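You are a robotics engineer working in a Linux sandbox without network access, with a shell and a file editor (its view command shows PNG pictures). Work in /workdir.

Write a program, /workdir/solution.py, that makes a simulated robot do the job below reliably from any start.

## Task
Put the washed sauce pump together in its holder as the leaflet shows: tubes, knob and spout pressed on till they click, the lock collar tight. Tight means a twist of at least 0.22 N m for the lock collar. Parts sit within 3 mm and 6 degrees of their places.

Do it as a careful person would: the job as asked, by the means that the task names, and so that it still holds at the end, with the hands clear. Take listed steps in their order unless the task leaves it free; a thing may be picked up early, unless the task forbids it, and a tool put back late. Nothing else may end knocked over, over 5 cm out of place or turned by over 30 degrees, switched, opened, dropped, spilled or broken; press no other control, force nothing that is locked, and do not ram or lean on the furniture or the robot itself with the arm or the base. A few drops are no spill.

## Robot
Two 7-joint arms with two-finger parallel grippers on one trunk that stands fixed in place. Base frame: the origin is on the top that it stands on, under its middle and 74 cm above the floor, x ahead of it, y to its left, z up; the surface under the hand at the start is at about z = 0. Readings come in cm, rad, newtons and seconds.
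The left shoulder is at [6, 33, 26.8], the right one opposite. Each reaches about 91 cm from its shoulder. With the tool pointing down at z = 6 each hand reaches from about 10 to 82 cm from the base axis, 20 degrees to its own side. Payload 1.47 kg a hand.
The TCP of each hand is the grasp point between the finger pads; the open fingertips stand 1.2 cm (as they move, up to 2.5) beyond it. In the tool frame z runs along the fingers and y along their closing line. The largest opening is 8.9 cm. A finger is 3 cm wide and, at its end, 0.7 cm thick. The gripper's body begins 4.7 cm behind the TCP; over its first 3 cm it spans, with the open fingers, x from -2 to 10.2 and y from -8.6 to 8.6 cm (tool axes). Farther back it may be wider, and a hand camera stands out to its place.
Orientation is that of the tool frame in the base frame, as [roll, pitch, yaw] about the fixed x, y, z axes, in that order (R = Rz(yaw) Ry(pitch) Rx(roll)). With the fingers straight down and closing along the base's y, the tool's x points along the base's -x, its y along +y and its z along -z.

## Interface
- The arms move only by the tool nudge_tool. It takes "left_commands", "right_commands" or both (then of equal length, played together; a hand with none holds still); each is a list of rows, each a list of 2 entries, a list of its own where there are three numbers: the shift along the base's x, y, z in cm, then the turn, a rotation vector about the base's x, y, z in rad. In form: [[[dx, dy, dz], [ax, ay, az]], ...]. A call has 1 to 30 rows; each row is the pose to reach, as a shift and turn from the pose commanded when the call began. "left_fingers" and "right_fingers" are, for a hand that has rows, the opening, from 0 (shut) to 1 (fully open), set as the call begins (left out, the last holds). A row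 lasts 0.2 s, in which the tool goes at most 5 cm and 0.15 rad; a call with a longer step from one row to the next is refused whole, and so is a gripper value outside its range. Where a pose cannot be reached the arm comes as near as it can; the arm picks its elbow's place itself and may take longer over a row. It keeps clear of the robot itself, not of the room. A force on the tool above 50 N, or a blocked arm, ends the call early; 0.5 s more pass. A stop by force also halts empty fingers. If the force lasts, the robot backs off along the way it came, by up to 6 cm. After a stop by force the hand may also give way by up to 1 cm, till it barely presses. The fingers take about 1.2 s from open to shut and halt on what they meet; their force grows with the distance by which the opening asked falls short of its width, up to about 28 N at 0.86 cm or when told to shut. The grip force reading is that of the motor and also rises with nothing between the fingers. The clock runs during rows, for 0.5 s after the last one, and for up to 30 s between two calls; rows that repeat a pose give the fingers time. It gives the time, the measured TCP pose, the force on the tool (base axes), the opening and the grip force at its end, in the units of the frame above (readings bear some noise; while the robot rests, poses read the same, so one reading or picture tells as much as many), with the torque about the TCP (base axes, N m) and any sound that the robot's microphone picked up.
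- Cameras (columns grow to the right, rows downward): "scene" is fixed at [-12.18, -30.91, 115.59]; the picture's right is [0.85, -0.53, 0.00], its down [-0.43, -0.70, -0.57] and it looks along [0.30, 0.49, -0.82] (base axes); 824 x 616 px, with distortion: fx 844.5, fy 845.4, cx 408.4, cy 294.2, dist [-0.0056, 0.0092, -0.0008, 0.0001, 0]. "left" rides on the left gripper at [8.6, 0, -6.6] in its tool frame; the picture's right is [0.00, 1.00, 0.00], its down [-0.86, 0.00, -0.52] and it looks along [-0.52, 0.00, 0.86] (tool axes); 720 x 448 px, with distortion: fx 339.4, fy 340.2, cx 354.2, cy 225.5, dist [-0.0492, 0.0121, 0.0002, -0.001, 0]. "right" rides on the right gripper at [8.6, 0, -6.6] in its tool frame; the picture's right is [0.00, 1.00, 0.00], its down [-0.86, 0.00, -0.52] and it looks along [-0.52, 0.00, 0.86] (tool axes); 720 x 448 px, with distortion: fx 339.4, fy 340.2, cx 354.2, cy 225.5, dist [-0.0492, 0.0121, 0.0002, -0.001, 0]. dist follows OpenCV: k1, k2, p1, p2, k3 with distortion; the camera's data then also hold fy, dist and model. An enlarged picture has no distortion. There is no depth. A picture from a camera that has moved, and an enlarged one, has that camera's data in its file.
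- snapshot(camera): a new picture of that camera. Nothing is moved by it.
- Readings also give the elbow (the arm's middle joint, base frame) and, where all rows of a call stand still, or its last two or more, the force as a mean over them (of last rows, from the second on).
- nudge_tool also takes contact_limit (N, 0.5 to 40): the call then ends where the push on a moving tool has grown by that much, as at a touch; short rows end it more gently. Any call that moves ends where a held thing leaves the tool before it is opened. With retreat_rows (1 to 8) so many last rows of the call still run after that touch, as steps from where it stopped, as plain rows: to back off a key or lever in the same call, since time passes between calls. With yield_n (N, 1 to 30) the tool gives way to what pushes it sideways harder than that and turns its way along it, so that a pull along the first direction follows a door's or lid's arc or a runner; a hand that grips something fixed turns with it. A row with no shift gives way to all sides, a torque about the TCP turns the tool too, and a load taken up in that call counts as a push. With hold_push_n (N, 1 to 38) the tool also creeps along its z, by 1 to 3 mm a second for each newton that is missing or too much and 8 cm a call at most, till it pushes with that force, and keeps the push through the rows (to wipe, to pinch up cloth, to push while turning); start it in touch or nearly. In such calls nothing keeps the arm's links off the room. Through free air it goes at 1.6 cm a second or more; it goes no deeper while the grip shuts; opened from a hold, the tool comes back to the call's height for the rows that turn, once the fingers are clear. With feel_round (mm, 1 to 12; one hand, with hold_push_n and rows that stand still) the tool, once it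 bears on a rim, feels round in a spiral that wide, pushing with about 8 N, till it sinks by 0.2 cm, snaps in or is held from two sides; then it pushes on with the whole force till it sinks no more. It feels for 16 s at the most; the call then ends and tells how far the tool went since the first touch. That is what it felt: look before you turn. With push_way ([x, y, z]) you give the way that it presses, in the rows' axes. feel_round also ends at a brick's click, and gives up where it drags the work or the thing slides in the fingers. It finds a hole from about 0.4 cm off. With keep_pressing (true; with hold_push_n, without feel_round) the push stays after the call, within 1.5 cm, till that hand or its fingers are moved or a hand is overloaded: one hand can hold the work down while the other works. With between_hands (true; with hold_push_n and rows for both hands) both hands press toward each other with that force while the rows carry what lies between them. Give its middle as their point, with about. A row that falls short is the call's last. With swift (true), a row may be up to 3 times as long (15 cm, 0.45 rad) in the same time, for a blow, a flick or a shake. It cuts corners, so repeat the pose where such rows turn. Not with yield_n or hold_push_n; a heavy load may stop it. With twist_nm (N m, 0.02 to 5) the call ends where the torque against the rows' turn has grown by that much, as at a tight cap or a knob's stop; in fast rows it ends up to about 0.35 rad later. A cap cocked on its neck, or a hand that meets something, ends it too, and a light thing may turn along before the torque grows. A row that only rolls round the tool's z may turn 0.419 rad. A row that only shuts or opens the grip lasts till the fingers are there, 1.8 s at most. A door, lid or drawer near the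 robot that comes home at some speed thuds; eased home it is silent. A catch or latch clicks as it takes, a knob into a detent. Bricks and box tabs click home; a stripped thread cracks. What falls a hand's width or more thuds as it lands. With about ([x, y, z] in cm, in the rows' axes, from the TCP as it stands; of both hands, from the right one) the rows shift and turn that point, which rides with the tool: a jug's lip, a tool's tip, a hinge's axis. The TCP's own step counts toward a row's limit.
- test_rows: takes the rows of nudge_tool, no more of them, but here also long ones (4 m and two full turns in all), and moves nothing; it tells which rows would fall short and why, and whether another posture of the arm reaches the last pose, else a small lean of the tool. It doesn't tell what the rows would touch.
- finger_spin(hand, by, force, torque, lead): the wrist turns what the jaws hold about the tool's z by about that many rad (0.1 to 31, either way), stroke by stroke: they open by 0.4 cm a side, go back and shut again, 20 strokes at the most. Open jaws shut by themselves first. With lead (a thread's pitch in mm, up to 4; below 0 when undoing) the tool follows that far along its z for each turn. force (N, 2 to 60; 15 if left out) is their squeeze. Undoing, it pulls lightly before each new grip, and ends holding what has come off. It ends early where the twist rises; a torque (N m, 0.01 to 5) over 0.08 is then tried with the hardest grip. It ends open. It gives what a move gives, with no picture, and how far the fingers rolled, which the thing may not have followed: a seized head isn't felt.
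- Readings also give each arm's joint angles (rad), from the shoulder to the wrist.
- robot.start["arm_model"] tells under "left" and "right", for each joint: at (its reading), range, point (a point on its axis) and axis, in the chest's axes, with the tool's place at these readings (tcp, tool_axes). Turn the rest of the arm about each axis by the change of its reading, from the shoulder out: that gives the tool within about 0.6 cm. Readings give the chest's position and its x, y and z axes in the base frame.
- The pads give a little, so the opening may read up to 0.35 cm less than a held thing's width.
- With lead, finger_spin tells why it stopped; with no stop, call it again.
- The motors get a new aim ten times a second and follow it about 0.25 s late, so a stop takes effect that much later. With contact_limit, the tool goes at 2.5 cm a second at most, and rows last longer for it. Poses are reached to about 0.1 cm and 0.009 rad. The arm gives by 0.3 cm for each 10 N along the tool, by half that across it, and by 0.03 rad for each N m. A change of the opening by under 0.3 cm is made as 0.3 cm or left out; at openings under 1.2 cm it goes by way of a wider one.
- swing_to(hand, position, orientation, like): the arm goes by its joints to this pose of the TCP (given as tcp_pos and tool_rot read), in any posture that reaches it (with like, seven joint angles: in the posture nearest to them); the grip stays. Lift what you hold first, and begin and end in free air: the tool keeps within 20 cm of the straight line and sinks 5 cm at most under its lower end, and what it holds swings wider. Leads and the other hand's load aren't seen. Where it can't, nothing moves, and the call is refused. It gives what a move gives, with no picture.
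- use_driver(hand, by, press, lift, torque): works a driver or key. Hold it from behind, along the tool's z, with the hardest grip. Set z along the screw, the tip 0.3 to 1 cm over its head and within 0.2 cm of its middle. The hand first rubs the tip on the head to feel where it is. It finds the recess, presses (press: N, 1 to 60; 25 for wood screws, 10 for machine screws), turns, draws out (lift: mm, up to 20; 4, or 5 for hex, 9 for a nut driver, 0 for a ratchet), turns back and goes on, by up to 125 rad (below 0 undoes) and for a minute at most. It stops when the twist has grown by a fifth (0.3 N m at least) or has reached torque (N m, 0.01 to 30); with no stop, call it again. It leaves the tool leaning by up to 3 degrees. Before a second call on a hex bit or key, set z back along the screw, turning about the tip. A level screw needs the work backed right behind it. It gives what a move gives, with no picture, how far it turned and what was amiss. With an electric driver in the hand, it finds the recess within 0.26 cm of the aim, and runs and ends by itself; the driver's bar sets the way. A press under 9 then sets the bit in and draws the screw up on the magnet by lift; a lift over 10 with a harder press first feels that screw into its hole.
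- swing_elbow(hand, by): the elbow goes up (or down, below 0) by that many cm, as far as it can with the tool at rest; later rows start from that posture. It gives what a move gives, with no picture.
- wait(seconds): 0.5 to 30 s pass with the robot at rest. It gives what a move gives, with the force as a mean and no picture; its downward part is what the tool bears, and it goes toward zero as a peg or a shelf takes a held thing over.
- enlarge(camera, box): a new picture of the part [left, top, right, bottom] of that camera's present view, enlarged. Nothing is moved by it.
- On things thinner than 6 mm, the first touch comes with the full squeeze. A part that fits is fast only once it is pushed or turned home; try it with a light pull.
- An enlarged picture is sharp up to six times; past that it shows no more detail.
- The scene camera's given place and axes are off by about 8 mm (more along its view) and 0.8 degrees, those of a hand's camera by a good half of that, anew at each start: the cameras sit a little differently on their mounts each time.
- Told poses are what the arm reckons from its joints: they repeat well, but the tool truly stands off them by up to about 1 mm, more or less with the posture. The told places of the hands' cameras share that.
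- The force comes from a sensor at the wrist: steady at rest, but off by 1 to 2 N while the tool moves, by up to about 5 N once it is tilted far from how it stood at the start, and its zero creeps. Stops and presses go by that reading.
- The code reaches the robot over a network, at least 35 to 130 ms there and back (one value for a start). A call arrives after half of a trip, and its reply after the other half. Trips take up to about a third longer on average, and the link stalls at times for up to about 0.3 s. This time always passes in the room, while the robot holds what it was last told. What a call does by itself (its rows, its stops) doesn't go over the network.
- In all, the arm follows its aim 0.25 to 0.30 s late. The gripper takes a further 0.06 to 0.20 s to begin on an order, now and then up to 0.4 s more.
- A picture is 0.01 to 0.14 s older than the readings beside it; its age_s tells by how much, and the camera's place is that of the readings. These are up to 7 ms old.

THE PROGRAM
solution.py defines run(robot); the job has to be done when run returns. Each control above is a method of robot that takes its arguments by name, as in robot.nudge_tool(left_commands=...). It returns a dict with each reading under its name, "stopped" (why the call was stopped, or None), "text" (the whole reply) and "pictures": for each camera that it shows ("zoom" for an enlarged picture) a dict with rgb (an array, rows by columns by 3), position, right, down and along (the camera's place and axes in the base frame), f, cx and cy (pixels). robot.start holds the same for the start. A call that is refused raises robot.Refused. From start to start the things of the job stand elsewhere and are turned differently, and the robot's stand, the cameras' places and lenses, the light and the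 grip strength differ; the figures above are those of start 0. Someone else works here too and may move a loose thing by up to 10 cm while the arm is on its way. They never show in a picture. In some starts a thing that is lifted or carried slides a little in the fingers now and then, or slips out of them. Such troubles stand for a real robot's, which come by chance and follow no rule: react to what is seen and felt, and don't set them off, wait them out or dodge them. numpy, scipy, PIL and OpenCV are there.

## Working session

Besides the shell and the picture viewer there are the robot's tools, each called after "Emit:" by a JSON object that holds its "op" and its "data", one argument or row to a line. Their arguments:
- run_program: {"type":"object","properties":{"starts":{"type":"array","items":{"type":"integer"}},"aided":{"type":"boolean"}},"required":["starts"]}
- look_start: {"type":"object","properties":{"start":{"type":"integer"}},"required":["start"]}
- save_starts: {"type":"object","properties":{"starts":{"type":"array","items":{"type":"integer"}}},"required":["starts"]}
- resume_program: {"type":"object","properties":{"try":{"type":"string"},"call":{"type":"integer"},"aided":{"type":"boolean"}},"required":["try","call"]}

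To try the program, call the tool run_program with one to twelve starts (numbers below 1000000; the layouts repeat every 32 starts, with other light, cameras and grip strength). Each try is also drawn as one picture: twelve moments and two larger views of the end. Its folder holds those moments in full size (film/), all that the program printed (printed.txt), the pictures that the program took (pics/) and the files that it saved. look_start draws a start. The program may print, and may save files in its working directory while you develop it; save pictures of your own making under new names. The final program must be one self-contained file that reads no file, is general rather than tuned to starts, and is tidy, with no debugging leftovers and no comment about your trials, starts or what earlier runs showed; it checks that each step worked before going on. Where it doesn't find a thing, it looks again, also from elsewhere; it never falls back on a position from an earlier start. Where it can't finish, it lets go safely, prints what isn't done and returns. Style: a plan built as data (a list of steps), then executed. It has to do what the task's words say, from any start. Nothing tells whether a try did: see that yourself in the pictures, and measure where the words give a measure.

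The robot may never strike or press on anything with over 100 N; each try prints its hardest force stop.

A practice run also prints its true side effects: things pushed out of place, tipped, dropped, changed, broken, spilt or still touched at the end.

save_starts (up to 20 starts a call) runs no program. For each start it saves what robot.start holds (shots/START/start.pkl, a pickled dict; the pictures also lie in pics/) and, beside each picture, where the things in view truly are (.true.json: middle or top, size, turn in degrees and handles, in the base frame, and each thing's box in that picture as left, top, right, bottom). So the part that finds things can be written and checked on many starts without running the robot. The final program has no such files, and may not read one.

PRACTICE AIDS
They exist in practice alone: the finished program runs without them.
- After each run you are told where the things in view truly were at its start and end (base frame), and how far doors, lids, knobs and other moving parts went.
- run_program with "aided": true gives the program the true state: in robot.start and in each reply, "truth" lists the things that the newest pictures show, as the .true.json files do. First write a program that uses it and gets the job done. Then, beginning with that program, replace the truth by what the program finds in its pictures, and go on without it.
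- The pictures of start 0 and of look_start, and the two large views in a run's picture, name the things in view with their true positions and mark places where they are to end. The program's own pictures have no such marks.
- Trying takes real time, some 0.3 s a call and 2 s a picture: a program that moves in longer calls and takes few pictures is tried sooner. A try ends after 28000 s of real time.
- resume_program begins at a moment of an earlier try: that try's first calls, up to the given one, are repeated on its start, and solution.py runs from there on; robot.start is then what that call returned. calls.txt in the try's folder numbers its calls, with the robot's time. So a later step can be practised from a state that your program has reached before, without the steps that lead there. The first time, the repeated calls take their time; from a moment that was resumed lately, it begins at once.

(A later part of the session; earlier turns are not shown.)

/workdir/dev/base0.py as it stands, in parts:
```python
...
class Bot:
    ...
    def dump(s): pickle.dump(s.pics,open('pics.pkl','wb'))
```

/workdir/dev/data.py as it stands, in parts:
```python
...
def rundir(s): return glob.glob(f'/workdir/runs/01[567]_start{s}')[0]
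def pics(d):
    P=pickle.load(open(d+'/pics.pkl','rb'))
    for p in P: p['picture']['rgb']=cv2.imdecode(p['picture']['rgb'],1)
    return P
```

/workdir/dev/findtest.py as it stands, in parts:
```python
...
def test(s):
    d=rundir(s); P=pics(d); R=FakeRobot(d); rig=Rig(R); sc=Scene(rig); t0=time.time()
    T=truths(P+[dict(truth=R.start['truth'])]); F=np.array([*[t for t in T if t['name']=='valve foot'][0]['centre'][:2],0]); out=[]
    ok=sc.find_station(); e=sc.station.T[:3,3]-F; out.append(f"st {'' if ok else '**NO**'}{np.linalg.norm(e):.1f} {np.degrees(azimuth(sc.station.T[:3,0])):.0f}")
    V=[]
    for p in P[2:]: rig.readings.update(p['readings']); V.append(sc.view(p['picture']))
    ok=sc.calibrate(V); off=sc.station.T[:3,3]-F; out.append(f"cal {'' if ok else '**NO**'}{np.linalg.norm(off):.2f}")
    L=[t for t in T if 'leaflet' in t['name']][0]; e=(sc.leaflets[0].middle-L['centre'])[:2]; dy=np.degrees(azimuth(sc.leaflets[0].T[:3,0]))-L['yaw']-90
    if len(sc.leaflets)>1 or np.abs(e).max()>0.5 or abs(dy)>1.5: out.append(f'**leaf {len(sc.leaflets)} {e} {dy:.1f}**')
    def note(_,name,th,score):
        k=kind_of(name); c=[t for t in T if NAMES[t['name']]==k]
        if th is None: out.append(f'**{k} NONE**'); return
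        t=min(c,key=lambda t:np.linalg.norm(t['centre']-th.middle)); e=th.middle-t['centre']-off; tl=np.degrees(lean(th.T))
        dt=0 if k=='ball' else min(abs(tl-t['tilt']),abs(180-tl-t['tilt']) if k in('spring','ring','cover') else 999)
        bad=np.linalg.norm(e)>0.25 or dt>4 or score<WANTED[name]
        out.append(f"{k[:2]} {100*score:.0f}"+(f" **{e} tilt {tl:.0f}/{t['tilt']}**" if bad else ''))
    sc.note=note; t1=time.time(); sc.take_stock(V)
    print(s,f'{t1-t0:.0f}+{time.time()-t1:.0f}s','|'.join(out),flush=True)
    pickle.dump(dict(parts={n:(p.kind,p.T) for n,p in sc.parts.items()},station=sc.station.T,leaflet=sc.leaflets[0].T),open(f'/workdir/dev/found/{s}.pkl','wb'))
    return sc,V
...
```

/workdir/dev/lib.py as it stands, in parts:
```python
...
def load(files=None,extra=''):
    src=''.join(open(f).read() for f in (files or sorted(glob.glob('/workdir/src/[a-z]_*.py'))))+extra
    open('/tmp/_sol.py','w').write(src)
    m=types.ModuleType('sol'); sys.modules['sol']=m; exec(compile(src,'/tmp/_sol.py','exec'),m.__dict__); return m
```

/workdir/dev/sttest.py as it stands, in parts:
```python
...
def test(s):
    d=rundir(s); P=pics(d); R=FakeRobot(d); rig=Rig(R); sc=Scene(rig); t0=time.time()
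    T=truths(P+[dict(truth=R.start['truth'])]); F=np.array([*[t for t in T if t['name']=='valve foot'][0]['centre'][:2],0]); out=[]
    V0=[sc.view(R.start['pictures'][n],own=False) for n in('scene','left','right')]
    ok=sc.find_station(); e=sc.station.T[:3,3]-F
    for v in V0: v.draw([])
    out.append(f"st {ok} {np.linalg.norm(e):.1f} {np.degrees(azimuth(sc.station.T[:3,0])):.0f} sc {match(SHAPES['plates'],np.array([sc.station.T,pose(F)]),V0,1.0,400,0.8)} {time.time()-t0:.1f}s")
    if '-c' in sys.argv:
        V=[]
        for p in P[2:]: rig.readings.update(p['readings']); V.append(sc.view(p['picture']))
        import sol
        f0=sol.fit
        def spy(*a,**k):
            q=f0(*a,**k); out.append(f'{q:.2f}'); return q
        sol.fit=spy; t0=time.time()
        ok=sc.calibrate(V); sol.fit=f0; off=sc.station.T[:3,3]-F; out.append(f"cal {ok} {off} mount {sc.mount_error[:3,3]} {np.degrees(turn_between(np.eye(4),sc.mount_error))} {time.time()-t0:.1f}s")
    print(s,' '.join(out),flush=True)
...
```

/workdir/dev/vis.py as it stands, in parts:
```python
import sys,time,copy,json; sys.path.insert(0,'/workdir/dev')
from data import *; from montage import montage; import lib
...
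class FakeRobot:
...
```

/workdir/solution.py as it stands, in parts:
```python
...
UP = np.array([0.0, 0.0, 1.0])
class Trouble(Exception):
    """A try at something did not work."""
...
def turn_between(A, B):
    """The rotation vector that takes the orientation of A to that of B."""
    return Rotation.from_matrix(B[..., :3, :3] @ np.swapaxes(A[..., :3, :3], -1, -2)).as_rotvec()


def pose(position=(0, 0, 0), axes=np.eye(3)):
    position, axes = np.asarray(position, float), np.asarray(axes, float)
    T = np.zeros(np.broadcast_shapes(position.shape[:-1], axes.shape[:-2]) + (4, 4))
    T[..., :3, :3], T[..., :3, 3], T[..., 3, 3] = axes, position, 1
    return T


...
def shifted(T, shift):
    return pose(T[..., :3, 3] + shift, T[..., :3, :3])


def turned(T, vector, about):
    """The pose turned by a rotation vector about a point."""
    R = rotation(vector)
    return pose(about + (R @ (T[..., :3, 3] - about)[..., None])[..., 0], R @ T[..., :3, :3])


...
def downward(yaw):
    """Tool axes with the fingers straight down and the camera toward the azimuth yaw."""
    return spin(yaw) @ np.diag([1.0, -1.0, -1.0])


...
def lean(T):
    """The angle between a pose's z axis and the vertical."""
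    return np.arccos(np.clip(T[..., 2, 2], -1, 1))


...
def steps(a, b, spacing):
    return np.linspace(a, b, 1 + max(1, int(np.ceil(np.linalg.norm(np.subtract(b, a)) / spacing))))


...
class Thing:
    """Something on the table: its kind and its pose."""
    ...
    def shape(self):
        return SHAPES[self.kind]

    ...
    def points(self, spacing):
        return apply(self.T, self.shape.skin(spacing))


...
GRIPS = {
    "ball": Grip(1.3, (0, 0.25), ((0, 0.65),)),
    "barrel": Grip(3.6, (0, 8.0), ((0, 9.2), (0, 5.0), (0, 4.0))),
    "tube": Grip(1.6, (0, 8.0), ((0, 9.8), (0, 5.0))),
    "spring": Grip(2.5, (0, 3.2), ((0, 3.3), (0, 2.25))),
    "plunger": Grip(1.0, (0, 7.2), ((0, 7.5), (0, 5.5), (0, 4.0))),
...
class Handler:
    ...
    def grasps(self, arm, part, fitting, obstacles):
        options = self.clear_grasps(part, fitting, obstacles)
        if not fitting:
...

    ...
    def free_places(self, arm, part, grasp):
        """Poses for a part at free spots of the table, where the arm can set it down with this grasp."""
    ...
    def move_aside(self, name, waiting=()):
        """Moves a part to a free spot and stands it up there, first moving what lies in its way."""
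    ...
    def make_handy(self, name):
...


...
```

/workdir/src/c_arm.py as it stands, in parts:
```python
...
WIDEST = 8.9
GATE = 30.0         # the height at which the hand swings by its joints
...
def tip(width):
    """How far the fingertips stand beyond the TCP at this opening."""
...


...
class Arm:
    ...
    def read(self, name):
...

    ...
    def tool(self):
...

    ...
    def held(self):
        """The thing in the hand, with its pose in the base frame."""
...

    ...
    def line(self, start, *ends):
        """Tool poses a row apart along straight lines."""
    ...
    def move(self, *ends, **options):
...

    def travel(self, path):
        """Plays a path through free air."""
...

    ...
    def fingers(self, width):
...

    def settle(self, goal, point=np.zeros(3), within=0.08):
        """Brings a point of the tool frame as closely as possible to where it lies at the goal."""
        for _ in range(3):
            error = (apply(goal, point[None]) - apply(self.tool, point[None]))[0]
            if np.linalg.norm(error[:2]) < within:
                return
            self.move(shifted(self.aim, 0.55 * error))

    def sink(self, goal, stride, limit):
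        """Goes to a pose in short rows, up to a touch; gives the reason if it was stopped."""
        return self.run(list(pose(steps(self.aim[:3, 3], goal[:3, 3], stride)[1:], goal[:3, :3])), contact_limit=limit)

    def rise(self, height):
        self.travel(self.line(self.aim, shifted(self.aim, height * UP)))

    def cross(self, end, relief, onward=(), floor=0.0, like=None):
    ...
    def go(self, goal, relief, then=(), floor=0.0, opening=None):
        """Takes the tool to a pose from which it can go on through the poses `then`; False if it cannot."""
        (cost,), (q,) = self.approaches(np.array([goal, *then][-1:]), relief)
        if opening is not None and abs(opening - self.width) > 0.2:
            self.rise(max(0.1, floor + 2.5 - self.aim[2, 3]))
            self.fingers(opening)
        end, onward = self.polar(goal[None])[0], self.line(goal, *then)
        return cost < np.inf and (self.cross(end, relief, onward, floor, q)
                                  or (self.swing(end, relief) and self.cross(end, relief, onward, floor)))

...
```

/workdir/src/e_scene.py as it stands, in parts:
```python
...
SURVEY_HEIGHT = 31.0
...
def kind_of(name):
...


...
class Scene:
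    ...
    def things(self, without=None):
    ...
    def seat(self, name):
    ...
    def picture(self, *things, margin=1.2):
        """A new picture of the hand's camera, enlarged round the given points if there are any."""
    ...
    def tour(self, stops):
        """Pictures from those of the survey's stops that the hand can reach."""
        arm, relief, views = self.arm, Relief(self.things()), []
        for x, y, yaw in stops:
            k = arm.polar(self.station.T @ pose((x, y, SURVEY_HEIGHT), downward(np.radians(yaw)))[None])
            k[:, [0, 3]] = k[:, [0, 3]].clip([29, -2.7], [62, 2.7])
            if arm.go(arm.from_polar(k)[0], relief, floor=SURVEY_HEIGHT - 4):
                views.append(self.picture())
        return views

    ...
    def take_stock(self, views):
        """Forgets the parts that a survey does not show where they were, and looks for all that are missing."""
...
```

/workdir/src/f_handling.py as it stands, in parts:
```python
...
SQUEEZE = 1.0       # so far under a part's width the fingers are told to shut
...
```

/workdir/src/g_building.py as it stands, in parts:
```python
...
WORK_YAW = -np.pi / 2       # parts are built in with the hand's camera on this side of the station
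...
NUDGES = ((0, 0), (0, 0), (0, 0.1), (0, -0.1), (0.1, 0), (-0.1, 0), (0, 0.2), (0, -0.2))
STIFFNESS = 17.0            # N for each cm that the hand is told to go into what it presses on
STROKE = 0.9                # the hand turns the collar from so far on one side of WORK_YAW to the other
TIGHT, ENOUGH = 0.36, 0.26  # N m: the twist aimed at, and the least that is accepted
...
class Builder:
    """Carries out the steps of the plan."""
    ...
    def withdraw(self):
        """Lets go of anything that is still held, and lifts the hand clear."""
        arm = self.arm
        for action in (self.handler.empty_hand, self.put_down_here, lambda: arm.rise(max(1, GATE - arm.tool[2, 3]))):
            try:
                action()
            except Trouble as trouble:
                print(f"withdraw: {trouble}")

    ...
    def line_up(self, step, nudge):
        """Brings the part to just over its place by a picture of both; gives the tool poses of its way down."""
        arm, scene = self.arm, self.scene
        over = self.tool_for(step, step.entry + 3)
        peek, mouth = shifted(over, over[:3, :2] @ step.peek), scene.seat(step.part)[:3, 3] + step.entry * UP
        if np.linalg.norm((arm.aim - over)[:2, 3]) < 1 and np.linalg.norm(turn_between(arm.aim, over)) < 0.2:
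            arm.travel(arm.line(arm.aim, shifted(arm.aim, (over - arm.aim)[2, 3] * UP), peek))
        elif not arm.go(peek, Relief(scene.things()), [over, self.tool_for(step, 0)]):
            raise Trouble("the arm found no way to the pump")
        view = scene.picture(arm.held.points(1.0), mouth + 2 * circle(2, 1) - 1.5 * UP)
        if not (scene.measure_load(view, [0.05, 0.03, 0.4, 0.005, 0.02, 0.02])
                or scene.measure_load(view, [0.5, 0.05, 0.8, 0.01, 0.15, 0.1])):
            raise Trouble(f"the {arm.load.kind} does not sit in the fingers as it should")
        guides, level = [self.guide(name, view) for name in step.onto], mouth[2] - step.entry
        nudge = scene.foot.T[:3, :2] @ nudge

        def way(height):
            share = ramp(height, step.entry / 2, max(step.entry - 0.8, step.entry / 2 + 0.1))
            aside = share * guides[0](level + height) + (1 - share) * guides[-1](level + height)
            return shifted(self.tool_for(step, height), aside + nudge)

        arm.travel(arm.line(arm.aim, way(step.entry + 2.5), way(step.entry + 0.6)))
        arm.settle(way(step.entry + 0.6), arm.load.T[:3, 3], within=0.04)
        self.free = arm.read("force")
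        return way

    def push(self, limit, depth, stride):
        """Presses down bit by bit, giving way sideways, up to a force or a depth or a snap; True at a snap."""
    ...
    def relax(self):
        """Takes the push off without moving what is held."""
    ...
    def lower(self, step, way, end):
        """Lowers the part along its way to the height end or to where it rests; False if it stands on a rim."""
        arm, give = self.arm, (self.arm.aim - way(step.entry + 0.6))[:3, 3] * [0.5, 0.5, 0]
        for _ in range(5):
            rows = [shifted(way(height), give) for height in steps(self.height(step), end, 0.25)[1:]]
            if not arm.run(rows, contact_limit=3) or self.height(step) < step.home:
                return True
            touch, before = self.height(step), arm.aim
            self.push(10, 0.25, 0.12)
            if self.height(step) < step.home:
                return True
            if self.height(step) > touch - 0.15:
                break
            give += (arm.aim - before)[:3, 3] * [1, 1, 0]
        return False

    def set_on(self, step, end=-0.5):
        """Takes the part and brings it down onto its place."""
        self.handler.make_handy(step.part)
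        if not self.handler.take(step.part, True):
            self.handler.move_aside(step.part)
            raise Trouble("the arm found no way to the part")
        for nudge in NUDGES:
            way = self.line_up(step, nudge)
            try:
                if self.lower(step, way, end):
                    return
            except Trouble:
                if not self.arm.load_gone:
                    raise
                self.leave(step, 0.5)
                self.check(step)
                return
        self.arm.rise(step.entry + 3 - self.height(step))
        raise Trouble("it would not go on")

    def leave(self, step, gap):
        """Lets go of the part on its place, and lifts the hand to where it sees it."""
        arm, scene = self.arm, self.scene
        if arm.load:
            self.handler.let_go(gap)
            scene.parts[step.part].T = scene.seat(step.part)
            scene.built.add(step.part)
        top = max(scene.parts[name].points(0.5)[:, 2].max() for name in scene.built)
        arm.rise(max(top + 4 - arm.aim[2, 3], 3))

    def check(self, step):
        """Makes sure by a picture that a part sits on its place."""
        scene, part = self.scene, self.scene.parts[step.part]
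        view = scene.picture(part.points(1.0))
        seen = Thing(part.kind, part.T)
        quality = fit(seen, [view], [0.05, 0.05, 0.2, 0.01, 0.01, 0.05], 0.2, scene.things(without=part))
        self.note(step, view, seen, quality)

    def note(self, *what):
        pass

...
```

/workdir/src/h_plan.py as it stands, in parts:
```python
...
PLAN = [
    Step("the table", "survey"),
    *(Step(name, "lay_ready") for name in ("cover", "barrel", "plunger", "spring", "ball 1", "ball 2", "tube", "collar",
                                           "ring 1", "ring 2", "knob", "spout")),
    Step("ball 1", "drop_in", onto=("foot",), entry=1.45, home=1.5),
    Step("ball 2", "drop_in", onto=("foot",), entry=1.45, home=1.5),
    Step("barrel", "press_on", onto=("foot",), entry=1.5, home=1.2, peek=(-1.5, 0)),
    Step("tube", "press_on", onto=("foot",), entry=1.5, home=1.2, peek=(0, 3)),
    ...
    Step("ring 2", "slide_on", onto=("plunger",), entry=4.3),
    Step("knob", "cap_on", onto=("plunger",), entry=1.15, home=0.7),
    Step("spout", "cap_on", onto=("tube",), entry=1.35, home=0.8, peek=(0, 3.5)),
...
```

```bash
cd /workdir && cat > dev/edit.py <<'E'
class F:
    def __init__(s,p): s.p='/workdir/src/'+p; s.s=open(s.p).read()
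    def rep(s,a,b):
        assert s.s.count(a)==1,(a,s.s.count(a)); s.s=s.s.replace(a,b); s.save()
    def between(s,a,b,new):
        assert s.s.count(a)==1,(a,s.s.count(a))
        i=s.s.index(a); j=len(s.s) if b is None else s.s.index(b,i+1); s.s=s.s[:i]+new+s.s[j:]; s.save()
    def save(s): open(s.p,'w').write(s.s)
E
python - <<'E'
import sys; sys.path.insert(0,'/workdir/dev')
from edit import F
f=F('c_arm.py')
f.rep("        self.travel(self.line(self.aim, shifted(self.aim, height * UP)))\n","        if height > 0.1:\n            self.move(shifted(self.aim, height * UP))\n")
f.rep("self.rise(max(0.1, floor + 2.5 - self.aim[2, 3]))","self.rise(floor + 2.5 - self.aim[2, 3])")
f.between("    def settle(self","    def sink(self",'''    def settle(self, goal):
        """Takes out most of what the tool stands aside of a pose."""
        error = (goal - self.tool)[:3, 3]
        if np.linalg.norm(error[:2]) > 0.08:
            self.move(shifted(self.aim, 0.55 * error))

''')
f=F('e_scene.py')
f.rep("relief, floor=SURVEY_HEIGHT - 4):","relief, floor=SURVEY_HEIGHT - 4, opening=WIDEST):")
f=F('g_building.py')
f.rep("lambda: arm.rise(max(1, GATE - arm.tool[2, 3]))","lambda: arm.rise(GATE - arm.tool[2, 3])")
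f.rep('''        nudge = scene.foot.T[:3, :2] @ nudge
''','''        nudge = scene.foot.T[:3, :2] @ nudge
        lag = np.zeros(3)
''')
f.rep("aside + nudge)","aside + nudge + lag)")
f.between("        arm.travel(arm.line(arm.aim, way(step.entry + 2.5)","        self.free = arm.read",'''        arm.travel(arm.line(arm.aim, way(step.entry + 2.8)))
        for height in step.entry + np.array([1.9, 1.1, 0.45]):
            arm.travel([way(height)])
            lag += ((way(height) @ arm.load.T - arm.held.T)[:3, 3] - lag) * [0.6, 0.6, 0]
''')
f.rep("arm, give = self.arm, (self.arm.aim - way(step.entry + 0.6))[:3, 3] * [0.5, 0.5, 0]","arm, give = self.arm, np.zeros(3)")
f.between("    def set_on(self",None,'''    def set_on(self, step, end=-0.5):
        """Takes the part and brings it down onto its place, unless it is there already."""
        if step.part in self.scene.built:
            return
        self.handler.make_handy(step.part)
        if not self.handler.take(step.part, True):
            self.handler.move_aside(step.part)
            raise Trouble("the arm found no way to the part")
        for nudge in NUDGES:
            way = self.line_up(step, nudge)
            try:
                if self.lower(step, way, end):
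                    return
            except Trouble:
                if not self.arm.load_gone:
                    self.arm.rise(step.entry + 3 - self.height(step))
                    raise
                self.leave(step)
                return self.check(step, step.home)
        self.arm.rise(step.entry + 3 - self.height(step))
        raise Trouble("it would not go on")

    def let_go(self, step, gap):
        """Opens the fingers, and notes the part as standing on its place."""
        if self.arm.load:
            place = self.arm.held.T[:2, 3]
            self.handler.let_go(gap)
            self.scene.parts[step.part].T = self.scene.seat(step.part)
            self.scene.built.add(step.part)
            if step.action == "press_on":
                self.scene.parts[step.part].T[:2, 3] = place

    def leave(self, step):
        """Lets go of the part on its place, and lifts the hand over the pump."""
        self.let_go(step, 0.6)
        top = max(self.scene.parts[name].points(0.5)[:, 2].max() for name in self.scene.built)
        self.arm.rise(max(top, 6) + 4 - self.arm.aim[2, 3])

    def check(self, step, high=0.25):
        """Makes sure by a picture that a part sits on its place, or no more than `high` over it."""
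        scene, part = self.scene, self.scene.parts[step.part]
        view = scene.picture(part.points(1.0))
        seen = Thing(part.kind, part.T)
        quality = fit(seen, [view], [0.05, 0.05, 0.2, 0.01, 0.01, 0.05], 0.2, scene.things(without=part))
        self.note(step, view, seen, quality)

    def note(self, *what):
        pass

    # -- the ways to build a part in

    def drop_in(self, step):
        """Holds the part into its place as far as the fingers allow, and lets it go."""
        self.set_on(step, end=step.home - 0.1)
        self.leave(step)
        self.check(step)

    def slide_on(self, step):
        self.set_on(step)
        self.leave(step)
        self.check(step)

    def press_on(self, step):
        """Presses a part home till it clicks: in the grip as hard as that holds, and else from on top."""
        arm, scene, kind = self.arm, self.scene, kind_of(step.part)
        self.set_on(step)
        snapped = False
        if arm.load:
            snapped = self.push(HARDEST if kind in FLANGED else 12, 2.0, 0.2)
            self.relax()
        self.leave(step)
        if not snapped:
            part, opening = scene.parts[step.part], 2.6 * (kind == "barrel")
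            top = pose(part.T[:3, 3] + (part.shape.solids[0].high[2] + tip(opening)) * UP,
                       scene.foot.T[:3, :3] @ downward(WORK_YAW))
            arm.fingers(opening)
            arm.travel(arm.line(arm.aim, shifted(top, (arm.aim - top)[2, 3] * UP), shifted(top, (step.home + 0.6) * UP)))
            arm.settle(shifted(top, (step.home + 0.6) * UP))
            self.free = arm.read("force")
            arm.sink(shifted(top, -0.5 * UP), 0.2, 3)
            snapped = self.push(HARDEST, 2.0, 0.2)
            self.leave(step)
            arm.fingers(5)
        if not snapped:
            raise Trouble("it did not click")
        self.check(step)

    def screw_on(self, step):
        """Sets the collar on the thread and turns it, stroke by stroke, until it is tight."""
        arm, scene, width = self.arm, self.scene, GRIPS["collar"].width
        self.set_on(step)
        axis = (arm.held if arm.load else scene.parts["barrel"]).T[:3, 3] * [1, 1, 0]
        grip = pose(axis + (scene.seat(step.part)[2, 3] + 2.9) * UP, scene.foot.T[:3, :3] @ downward(WORK_YAW))
        if arm.load:
            self.push(2.0, 0.3, 0.1)
            self.turn(axis, STROKE, 0.05)
            self.let_go(step, 0.4)
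        else:
            arm.fingers(width + 0.8)
            arm.move(shifted(grip, (arm.aim - grip)[2, 3] * UP))
        for _ in range(20):
            arm.travel(arm.line(arm.aim, turned(grip, STROKE * UP, axis)))
            zero = arm.read("wrist_torque")[2]
            arm.fingers(width - SQUEEZE)
            tight = self.turn(axis, 2 * STROKE, 0.12) and self.tighten(axis, zero)
            arm.fingers(width + 0.8)
            if tight:
                break
        self.leave(step)
        if not tight:
            raise Trouble("it did not get tight")
        self.check(step)

    def turn(self, axis, angle, drop):
        """Turns the hand clockwise about an upright axis; gives the reason if it was stopped."""
        arm = self.arm
        return arm.run([shifted(turned(arm.aim, -part * angle * UP, axis), -part * drop * UP)
                        for part in steps(0, 1, 0.09 / angle)[1:]], twist_nm=0.2)

    def tighten(self, axis, zero):
        """Turns on in small steps; True if the twist that is held reaches what is asked for."""
        arm, twists = self.arm, []
        for _ in range(14):
            arm.run([turned(arm.aim, -0.012 * UP, axis)] * 3)
            twists.append(arm.read("wrist_torque")[2] - zero)
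            if twists[-1] > TIGHT:
                return True
        return np.median(twists[-5:]) > ENOUGH
''')
f.rep("STIFFNESS = 17.0 ",'''HARDEST = 47.0              # N: the hardest press
FLANGED = ("barrel", "tube")        # the parts that the fingertips press by a flange
STIFFNESS = 17.0 ''')
f=F('h_plan.py'); f.s=f.s.replace('"cap_on"','"press_on"'); f.save()
E
cat > dev/harness.py <<'E'


# ======== dev harness
import pickle,time,traceback
np.set_printoptions(precision=2,suppress=True,linewidth=200)
NAMES={'valve ball':'ball','return spring':'spring','plunger':'plunger','pump cover':'cover','portion ring':'ring','outlet tube':'tube','lock collar':'collar','red knob':'knob','swivel spout':'spout','pump barrel':'barrel','valve foot':'foot'}
DEV=dict(log='log.txt',truth=[],spy=None)
def log(*a):
    with open(DEV['log'],'a') as f: print(*a,file=f)
def _pack(r):
    r=dict(r)
    if r.get('pictures'): r['pictures']={n:{**p,'rgb':cv2.imencode('.png',p['rgb'])[1]} for n,p in r['pictures'].items()}
    return r
class Spy:
    def __init__(s,robot,record=True):
        s.r=robot; s.start=robot.start; s.Refused=robot.Refused; s.n=0; DEV['spy']=s
        s.out=open('replies.pkl','wb') if record else None
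        if s.out: pickle.dump(_pack(robot.start),s.out)
    def __getattr__(s,name):
        def f(**k):
            s.n+=1
            try: r=getattr(s.r,name)(**k)
            except s.r.Refused as e:
                if s.out: pickle.dump((name,str(e)),s.out); s.out.flush()
                log(s.n,name,'REFUSED',str(e)[:200]); raise
            if s.out: pickle.dump((name,_pack(r)),s.out); s.out.flush()
            if r.get('truth'): DEV['truth']=r['truth']
            h='right' if 'right_commands' in k or k.get('hand')=='right' else 'left'
            opt=' '.join(f"{a.split('_')[-1]}={round(b,2) if isinstance(b,float) else b}" for a,b in k.items() if 'commands' not in a and a not in('position','orientation','like','hand'))
            if name=='wait': pass
            elif h+'_tcp_pos' in r:
                extra={a:str(b)[:80] for a,b in r.items() if a not in('stopped','text','t','truth','pictures','chest position','chest axes') and not a.startswith(('left_','right_')) and 'joints allow' not in a and 'so far' not in a and 'stopped in' not in a}
                st=(r['stopped'] or '').replace('the force on the tool changed by as much as was asked','touch').replace('stopped in ','').replace(' (left hand)','').split(';')[0][:70]
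                log(s.n,f"t{r['t']:.0f}",name[:2]+h[0],len(k.get(h+'_commands',())),opt,'p',*r[h+'_tcp_pos'],'r',*r[h+'_tool_rot'],'F',*r[h+'_force'],'M',*r[h+'_wrist_torque'],'w',r[h+'_grip_width'],st,extra or '')
            elif name=='test_rows':
                if 'every row' not in r['text']: log(s.n,'test',h,r['text'][:200].replace('\n',' '))
            else: log(s.n,name,opt)
            return r
        return f
def _vs(thing):
    c=[t for t in DEV['truth'] if NAMES.get(t['name'])==thing.kind]
    s=f"{thing.middle} lean {np.degrees(lean(thing.T)):.1f}"
    if not c: return s
    t=min(c,key=lambda t:np.linalg.norm(t['centre']-thing.middle))
    return s+f" err {thing.middle-t['centre']} tilt {t['tilt']}"
def _wrap(owner,name,after):
    old=getattr(owner,name)
    def new(*a,**k):
        r=old(*a,**k); after(r,*a,**k); return r
    setattr(owner,name,new)
_search,_fit=search,fit
def search(kind,*a):
    DEV['quiet']=True; th,sc=_search(kind,*a); DEV['quiet']=False
    log('  SEARCH',kind,f'{sc:.2f}',th and _vs(th)); return th,sc
def fit(thing,views,slack,*a,**k):
    T0=thing.T; m0=thing.middle; q=_fit(thing,views,slack,*a,**k)
    if len(views)==1 and np.any(slack): log('  fit',thing.kind,f'q {q:.2f} moved',thing.middle-m0,np.degrees(turn_between(T0,thing.T)).round(1),'at',_vs(thing))
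    return q
_wrap(Scene,'shown',lambda r,s,p,v:log('  shown',p.kind,f'{r[0]:.2f} sight {r[1]:.2f} views {len(v)}'))
_wrap(Scene,'calibrate',lambda r,s,v:log('  CALIB',r,len(v),s.station.T[:3,3],s.mount_error[:3,3],len(s.leaflets)))
_wrap(Handler,'approach',lambda r,s,p,fit_:log('  APPROACH',p.kind,fit_,r and f'open {r[0]:.1f} tilt {np.degrees(np.pi-lean(p.T@r[1])):.0f}'))
_wrap(Builder,'lower',lambda r,s,st,*a:log('  LOWER',st.part,r,f'height {s.height(st):.2f}'))
_wrap(Builder,'line_up',lambda r,s,st,n:log('  LINEUP',st.part,n,'held',s.arm.held.T[:3,3],'aim',(r(s.height(st))@s.arm.load.T)[:3,3]))
_carry=Builder.carry_out
def _carry_out(s,step):
    log(f'== {step.action} {step.part} call {DEV["spy"].n} cpu {time.process_time():.0f}'); return _carry(s,step)
Builder.carry_out=_carry_out
_print=print
def print(*a,**k):
    if 'file' in k: return _print(*a,**k)
    log('!!',*a); _print(*a)
_run=run
def run(robot):
    try: _run(Spy(robot))
    except Exception: log('CRASH',traceback.format_exc()); raise
    log(f'END cpu {time.process_time():.0f}')
E
cat > dev/build.sh <<'E'
cd /workdir; cat src/[a-z]_*.py dev/harness.py > solution.py; python -m py_compile solution.py && python -m pyflakes solution.py 2>/dev/null | grep -v redefinition | head
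E
cat > dev/plantest.py <<'E'
exec(open('/workdir/dev/vis.py').read())
def scene_for(s):
    d=rundir(s); R=FakeRobot(d); B=Builder(R); sc=B.scene
    B.rig.readings.update({k:v for k,v in pics(d)[-1]['readings'].items()}); B.arm.aim=B.arm.tool
    f=pickle.load(open(f'/workdir/dev/found/{s}.pkl','rb'))
    sc.station,sc.foot=Thing('station',f['station']),Thing('foot',f['station']); sc.leaflets=[Thing('leaflet',f['leaflet'])]
    sc.parts={n:Thing(*p) for n,p in f['parts'].items()}
    return B
def test(s):
    B=scene_for(s); sc,H=B.scene,B.handler; out=[]; t0=time.time(); st={}
    def take(name,fitting):
        part=sc.parts[name]
        for c,o,g in itertools.islice(H.grasps(part,False),40):
            pl=next(H.free_places(part,g),None)
            if pl is not None:
                out.append(f"{name} {np.degrees(lean(part.T)):.0f}>{np.degrees(lean(pl)):.0f} c{c:.1f} g{(o-GRIPS[part.kind].width)/2:.1f} t{np.degrees(np.pi-lean(part.T@g)):.0f}/{np.degrees(np.pi-lean(pl@g)):.0f}")
                part.T=pl; return True
        out.append(f'({name} none)'); return False
    H.take=take; H.set_down=lambda:None; H.locate=lambda n:None
    for step in PLAN:
        if step.action=='lay_ready':
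            try: H.make_handy(step.part)
            except (Trouble,KeyError) as e: out.append(f'**{e}**')
    print(s,f'{time.time()-t0:.0f}s',' | '.join(out),flush=True)
if __name__=='__main__':
    for s in sys.argv[1:]: test(int(s))
E
python - <<'E'
s=open('/workdir/dev/findtest.py').read()
s=s.replace("    def note(_,name,th,score):\n        k=kind_of(name); c=","    import sol\n    def note(k,th,score):\n        name=k+' 1' if k in('ball','ring') else k; c=")
s=s.replace("sc.note=note; t1=time.time(); sc.take_stock(V)","def spy(k,*a):\n        r=search(k,*a); note(k,*r); return r\n    sol.search=spy; t1=time.time(); sc.take_stock(V)")
open('/workdir/dev/findtest.py','w').write(s)
E
bash dev/build.sh; export OMP_NUM_THREADS=1 OPENBLAS_NUM_THREADS=1; (python dev/findtest.py 135 137 > /tmp/a.txt 2>&1 & python dev/findtest.py 138 154 >/tmp/b.txt 2>&1; wait); cat /tmp/a.txt /tmp/b.txt; python dev/plantest.py 128 129
```

```text
135 6+35s st 1.9 -0|cal 0.16|co 75|kn 76|sp 62|pl 65|ba 49|ri 73|ri 67|ba 87|ba 77|co 70|sp 62
137 6+35s st 0.6 0|cal 0.15|co 75|kn 75|sp 61|pl 61|ba 57|ri 75|ri 75|ba 86|ba 81|co 63|sp 67
138 6+35s st 0.8 -2|cal 0.13|co 72|kn 74|sp 59|pl 61|ba 55|ri 74|ri 72|ba 80|ba 77|co 68|sp 59
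154 6+34s st 1.1 -2|cal 0.10|co 76|kn 78|sp 66|pl 62|ba 61|ri 79|ri 78|ba 79|ba 79|co 67|sp 66
128 4s barrel 87>0 c4.6 g1.0 t31/60 | ball 2 0>0 c3.4 g1.0 t15/15 | ring 1 1>0 c1.1 g1.0 t1/0 | ring 2 2>0 c3.2 g0.9 t2/0
129 5s cover 0>0 c3.7 g1.0 t15/15 | barrel 85>0 c2.3 g1.0 t25/60 | ball 1 0>0 c4.0 g0.9 t30/30 | ring 1 0>0 c2.1 g1.0 t15/15 | knob 0>0 c0.2 g1.0 t0/0 | spout 1>0 c0.1 g1.0 t1/0
```

```bash
cd /workdir; export OMP_NUM_THREADS=1 OPENBLAS_NUM_THREADS=1; (python dev/plantest.py $(seq 130 144) > /tmp/a.txt 2>&1 & python dev/plantest.py $(seq 145 159) >/tmp/b.txt 2>&1; wait); cat /tmp/a.txt /tmp/b.txt
```

```text
130 11s (cover none) | spring 2>0 c0.1 g1.0 t2/0 | (cover none) | ring 2 0>0 c0.4 g1.0 t0/0 | (cover none) | ring 2 0>0 c0.4 g1.0 t0/0 | (cover none) | ring 2 0>0 c0.4 g1.0 t0/0 | (cover none) | ring 2 0>0 c0.4 g1.0 t0/0 | (cover none) | ring 2 0>0 c0.4 g1.0 t0/0 | **the cover could not be laid ready** | barrel 85>0 c3.1 g1.0 t40/45 | barrel 0>0 c1.0 g1.0 t15/15 | collar 0>0 c1.3 g1.0 t15/15 | ring 1 0>0 c0.4 g1.0 t0/0 | knob 0>0 c0.0 g1.0 t0/0 | spout 0>0 c1.2 g1.0 t15/15 | spout 0>0 c0.7 g1.0 t0/0
131 9s cover 1>0 c0.6 g1.0 t1/0 | barrel 98>0 c3.6 g1.0 t38/60 | spring 0>0 c0.3 g1.0 t0/0 | ball 1 0>0 c1.5 g0.9 t0/0 | collar 2>0 c3.2 g1.0 t32/30 | ring 1 0>0 c2.2 g1.0 t15/15 | ring 1 0>0 c2.2 g0.9 t15/15 | ring 1 0>0 c2.2 g0.9 t15/15 | ring 1 0>0 c2.2 g0.9 t15/15 | ring 1 0>0 c2.2 g0.9 t15/15 | ring 1 0>0 c2.2 g0.9 t15/15 | **the ring could not be laid ready**
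132 6s cover 10>0 c1.3 g1.0 t10/0 | barrel 87>0 c2.6 g1.0 t27/60 | ball 1 0>0 c1.6 g1.0 t0/0 | ring 1 0>0 c4.0 g1.0 t30/30 | ring 2 0>0 c1.8 g1.0 t15/15 | knob 0>0 c2.0 g1.0 t30/30 | spout 0>0 c2.1 g1.0 t30/30
133 6s cover 1>0 c4.9 g0.4 t1/0 | barrel 87>0 c2.7 g1.0 t27/60 | spring 90>0 c3.8 g0.9 t30/60 | ball 1 0>0 c3.2 g0.9 t15/15 | ball 2 0>0 c3.6 g1.0 t30/30 | ball 2 0>0 c3.2 g0.9 t15/15 | ball 2 0>0 c3.2 g0.9 t15/15 | ball 2 0>0 c3.2 g0.9 t15/15 | ball 2 0>0 c3.2 g0.9 t15/15 | ball 2 0>0 c3.2 g0.9 t15/15 | **the ball could not be laid ready** | (ring 2 none) | **no grasp was found for the ring**
134 8s cover 7>0 c1.3 g1.0 t7/0 | barrel 87>0 c2.9 g1.0 t27/60 | plunger 0>0 c1.9 g1.0 t30/30 | ball 1 0>0 c2.0 g0.6 t0/0 | ball 2 0>0 c3.8 g1.0 t30/30 | collar 0>0 c0.4 g1.0 t0/0 | ring 1 0>0 c0.5 g1.0 t0/0
135 4s cover 12>0 c1.9 g1.0 t12/0 | barrel 87>87 c8.2 g1.0 t3/3 | barrel 87>0 c2.4 g1.0 t27/60 | ball 2 0>0 c1.6 g1.0 t0/0 | collar 0>0 c0.2 g1.0 t0/0
136 4s (cover none) | (ring 2 none) | **no grasp was found for the ring** | barrel 87>0 c2.8 g1.0 t57/30 | ball 1 0>0 c3.8 g1.0 t30/30 | ball 2 0>0 c3.2 g1.0 t15/15 | collar 0>0 c1.5 g1.0 t15/15 | ring 1 0>0 c4.0 g1.0 t30/30 | (cover none) | **no grasp was found for the cover**
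137 6s cover 0>0 c0.4 g1.0 t0/0 | barrel 87>0 c4.8 g0.9 t57/30 | spring 0>0 c1.2 g1.0 t0/0 | ball 2 0>0 c3.9 g1.0 t30/30 | collar 0>0 c1.5 g1.0 t15/15 | ring 1 0>0 c2.2 g1.0 t15/15
138 9s cover 4>0 c5.6 g0.4 t15/15 | cover 0>0 c1.7 g0.9 t0/0 | cover 0>0 c1.3 g1.0 t0/0 | cover 0>0 c1.3 g1.0 t0/0 | cover 0>0 c1.3 g1.0 t0/0 | cover 0>0 c1.3 g1.0 t0/0 | **the cover could not be laid ready** | barrel 87>87 c7.8 g1.0 t3/3 | barrel 87>0 c2.7 g1.0 t42/45 | spring 0>0 c1.2 g1.0 t0/0 | spout 0>0 c0.0 g1.0 t0/0
139 4s cover 4>0 c3.0 g1.0 t4/0 | barrel 87>0 c2.9 g1.0 t42/45 | ball 2 0>0 c0.4 g1.0 t0/0 | collar 0>0 c1.2 g1.0 t15/15 | spout 0>0 c1.0 g0.9 t0/0
140 7s cover 0>0 c1.2 g1.0 t0/0 | cover 0>0 c0.8 g1.0 t0/0 | cover 0>0 c0.8 g1.0 t0/0 | cover 0>0 c0.8 g1.0 t0/0 | cover 0>0 c0.8 g1.0 t0/0 | cover 0>0 c0.8 g1.0 t0/0 | **the cover could not be laid ready** | barrel 87>0 c2.8 g1.0 t27/60 | plunger 96>96 c10.9 g1.0 t24/24 | plunger 96>96 c9.4 g1.0 t9/9 | plunger 96>96 c9.4 g1.0 t9/9 | plunger 96>96 c9.4 g1.0 t9/9 | plunger 96>96 c9.4 g1.0 t9/9 | plunger 96>96 c9.4 g1.0 t9/9 | **the plunger could not be laid ready** | ball 1 0>0 c0.4 g1.0 t0/0 | ball 2 0>0 c2.0 g0.9 t0/0 | ring 2 0>0 c1.0 g1.0 t0/0
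141 6s cover 0>0 c0.4 g1.0 t0/0 | barrel 87>0 c2.4 g1.0 t27/60 | spring 12>0 c0.6 g1.0 t3/15 | ball 2 0>0 c3.0 g0.6 t0/0 | ring 1 0>0 c0.6 g1.0 t0/0
142 6s barrel 81>0 c2.8 g1.0 t36/45 | plunger 96>96 c11.7 g0.6 t24/24 | plunger 96>96 c8.8 g1.0 t6/6 | plunger 96>96 c8.7 g1.0 t6/6 | plunger 96>96 c8.7 g1.0 t6/6 | plunger 96>96 c8.7 g1.0 t6/6 | plunger 96>96 c8.7 g1.0 t6/6 | **the plunger could not be laid ready** | ball 1 0>0 c0.8 g0.9 t0/0 | ring 1 0>0 c2.1 g1.0 t15/15 | knob 0>0 c2.0 g1.0 t15/15
143 7s (cover none) | tube 0>0 c0.0 g1.0 t0/0 | (cover none) | **no grasp was found for the cover** | barrel 87>0 c5.3 g0.9 t31/60 | plunger 96>96 c12.6 g0.6 t24/24 | plunger 96>0 c5.0 g0.6 t36/60 | spring 0>0 c1.9 g1.0 t30/30 | ball 2 0>0 c2.6 g1.0 t0/0
144 7s cover 9>0 c1.5 g1.0 t9/0 | cover 0>0 c0.4 g1.0 t0/0 | cover 0>0 c0.4 g1.0 t0/0 | cover 0>0 c0.4 g1.0 t0/0 | cover 0>0 c0.4 g1.0 t0/0 | cover 0>0 c0.4 g1.0 t0/0 | **the cover could not be laid ready** | barrel 87>87 c8.1 g1.0 t3/3 | barrel 87>87 c8.1 g1.0 t3/3 | barrel 87>0 c3.2 g1.0 t42/45 | ball 2 0>0 c4.3 g1.0 t30/30 | ring 2 0>0 c3.0 g0.6 t0/0 | spout 0>0 c0.2 g1.0 t0/0
145 12s cover 0>0 c1.2 g0.9 t0/0 | cover 0>0 c0.8 g1.0 t0/0 | cover 0>0 c0.8 g1.0 t0/0 | cover 0>0 c0.8 g1.0 t0/0 | cover 0>0 c0.8 g1.0 t0/0 | cover 0>0 c0.8 g1.0 t0/0 | **the cover could not be laid ready** | barrel 95>0 c5.3 g0.6 t35/60 | plunger 0>0 c0.0 g1.0 t0/0 | ring 1 0>0 c0.4 g1.0 t0/0 | knob 0>0 c0.0 g1.0 t0/0 | spout 0>0 c0.8 g1.0 t15/15 | spout 0>0 c0.6 g1.0 t0/0 | spout 0>0 c0.4 g0.9 t0/0 | spout 0>0 c0.4 g0.9 t0/0 | spout 0>0 c0.4 g0.9 t0/0 | spout 0>0 c0.4 g0.9 t0/0 | **the spout could not be laid ready**
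146 11s (cover none) | tube 0>0 c0.0 g1.0 t0/0 | (cover none) | **no grasp was found for the cover** | barrel 87>0 c5.9 g0.9 t31/60 | spring 0>0 c1.3 g1.0 t15/15 | ball 2 0>0 c2.0 g0.6 t0/0 | ring 1 0>0 c0.4 g1.0 t0/0 | knob 0>0 c1.8 g0.6 t15/15 | knob 0>0 c1.2 g1.0 t15/15 | knob 0>0 c1.2 g1.0 t15/15 | knob 0>0 c1.2 g1.0 t15/15 | knob 0>0 c1.2 g1.0 t15/15 | knob 0>0 c1.2 g1.0 t15/15 | **the knob could not be laid ready**
147 5s cover 1>0 c1.5 g0.9 t1/0 | barrel 87>0 c7.0 g1.0 t31/60 | plunger 0>0 c0.8 g1.0 t15/15 | ball 1 0>0 c0.8 g0.9 t0/0 | ring 1 0>0 c2.0 g0.9 t0/0
148 7s cover 10>0 c2.7 g0.9 t10/0 | barrel 87>0 c2.4 g1.0 t27/60 | plunger 0>0 c0.0 g1.0 t0/0 | ball 2 0>0 c4.0 g0.9 t30/30 | ring 1 6>0 c0.7 g1.0 t6/0 | ring 2 6>0 c0.6 g1.0 t6/0
149 8s cover 1>0 c1.4 g1.0 t1/0 | barrel 87>0 c2.4 g1.0 t27/60 | spring 0>0 c1.3 g1.0 t15/15 | spring 0>0 c1.0 g1.0 t0/0 | ball 1 0>0 c0.8 g0.9 t0/0 | ring 2 0>0 c2.3 g0.9 t15/15
150 11s barrel 87>0 c4.7 g1.0 t31/60 | spring 90>180 c5.1 g0.9 t30/60 | spring 0>0 c1.0 g1.0 t0/0 | ball 1 0>0 c0.8 g0.9 t0/0 | ball 2 0>0 c3.4 g0.9 t0/0 | collar 0>0 c3.2 g1.0 t30/30 | ring 1 0>0 c0.8 g0.9 t0/0 | knob 0>0 c0.9 g1.0 t15/15 | knob 0>0 c1.1 g1.0 t15/15 | knob 0>0 c1.1 g1.0 t15/15 | knob 0>0 c1.1 g1.0 t15/15 | knob 0>0 c1.1 g1.0 t15/15 | knob 0>0 c1.1 g1.0 t15/15 | **the knob could not be laid ready** | spout 0>0 c2.2 g0.6 t15/15
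151 6s cover 6>0 c3.4 g1.0 t6/0 | barrel 87>0 c5.3 g0.9 t31/60 | ball 1 0>0 c0.8 g0.9 t0/0 | ball 2 0>0 c3.2 g1.0 t15/15 | collar 0>0 c2.8 g1.0 t30/30 | ring 1 0>0 c4.0 g1.0 t30/30 | ring 2 2>0 c1.6 g0.9 t2/0 | spout 0>0 c0.0 g1.0 t0/0
152 5s barrel 96>0 c2.8 g1.0 t36/60 | spring 0>0 c1.2 g1.0 t15/15 | ball 2 0>0 c4.0 g0.9 t30/30
153 4s plunger 47>0 c1.2 g1.0 t2/45 | barrel 87>0 c4.1 g0.6 t27/60 | ball 1 0>0 c1.4 g0.9 t0/0 | spout 0>0 c0.0 g1.0 t0/0
154 18s (cover none) | tube 0>0 c0.0 g1.0 t0/0 | (cover none) | **no grasp was found for the cover** | barrel 87>87 c8.3 g1.0 t3/3 | barrel 87>0 c5.0 g1.0 t31/60 | barrel 0>0 c1.3 g1.0 t0/0 | barrel 0>0 c1.3 g1.0 t0/0 | barrel 0>0 c1.3 g1.0 t0/0 | barrel 0>0 c1.3 g1.0 t0/0 | **the barrel could not be laid ready** | collar 0>0 c1.4 g1.0 t0/0 | ring 1 0>0 c0.5 g1.0 t0/0 | spout 0>0 c0.0 g1.0 t0/0 | spout 0>0 c0.0 g1.0 t0/0 | spout 0>0 c0.0 g1.0 t0/0 | spout 0>0 c0.0 g1.0 t0/0 | spout 0>0 c0.0 g1.0 t0/0 | spout 0>0 c0.0 g1.0 t0/0 | **the spout could not be laid ready**
155 4s barrel 87>0 c3.2 g1.0 t42/45 | ball 2 0>0 c6.1 g0.9 t60/60 | ring 2 0>0 c2.4 g1.0 t15/15 | knob 0>0 c1.0 g1.0 t15/15
156 9s cover 0>0 c0.6 g1.0 t0/0 | barrel 87>0 c3.6 g1.0 t42/45 | plunger 0>0 c0.0 g1.0 t0/0 | spring 0>0 c1.3 g1.0 t15/15 | ball 1 0>0 c0.8 g0.9 t0/0 | (ball 2 none) | **no grasp was found for the ball**
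157 6s cover 15>0 c2.2 g1.0 t15/0 | barrel 87>0 c2.4 g1.0 t27/60 | ball 1 0>0 c3.8 g1.0 t30/30 | ball 2 0>0 c3.5 g0.3 t0/0 | knob 0>0 c1.2 g1.0 t15/15 | spout 0>0 c2.8 g0.9 t0/0 | spout 0>0 c0.1 g1.0 t0/0
158 6s cover 0>0 c0.7 g1.0 t0/0 | cover 0>0 c0.8 g1.0 t0/0 | cover 0>0 c0.8 g1.0 t0/0 | cover 0>0 c0.8 g1.0 t0/0 | cover 0>0 c0.8 g1.0 t0/0 | cover 0>0 c0.8 g1.0 t0/0 | **the cover could not be laid ready** | barrel 87>0 c4.1 g0.6 t27/60 | ring 1 0>0 c1.8 g1.0 t15/15 | ring 2 0>0 c0.4 g1.0 t0/0
159 8s plunger 78>0 c3.0 g1.0 t18/60 | cover 1>0 c0.5 g1.0 t1/0 | barrel 87>0 c2.5 g1.0 t27/60 | ball 1 0>0 c3.0 g0.6 t0/0 | ball 2 0>0 c0.4 g1.0 t0/0 | (ring 2 none) | barrel 0>0 c0.1 g1.0 t0/0 | ring 2 0>0 c5.7 g0.6 t45/45 | knob 0>0 c0.1 g1.0 t0/0 | spout 0>0 c0.0 g1.0 t0/0
```

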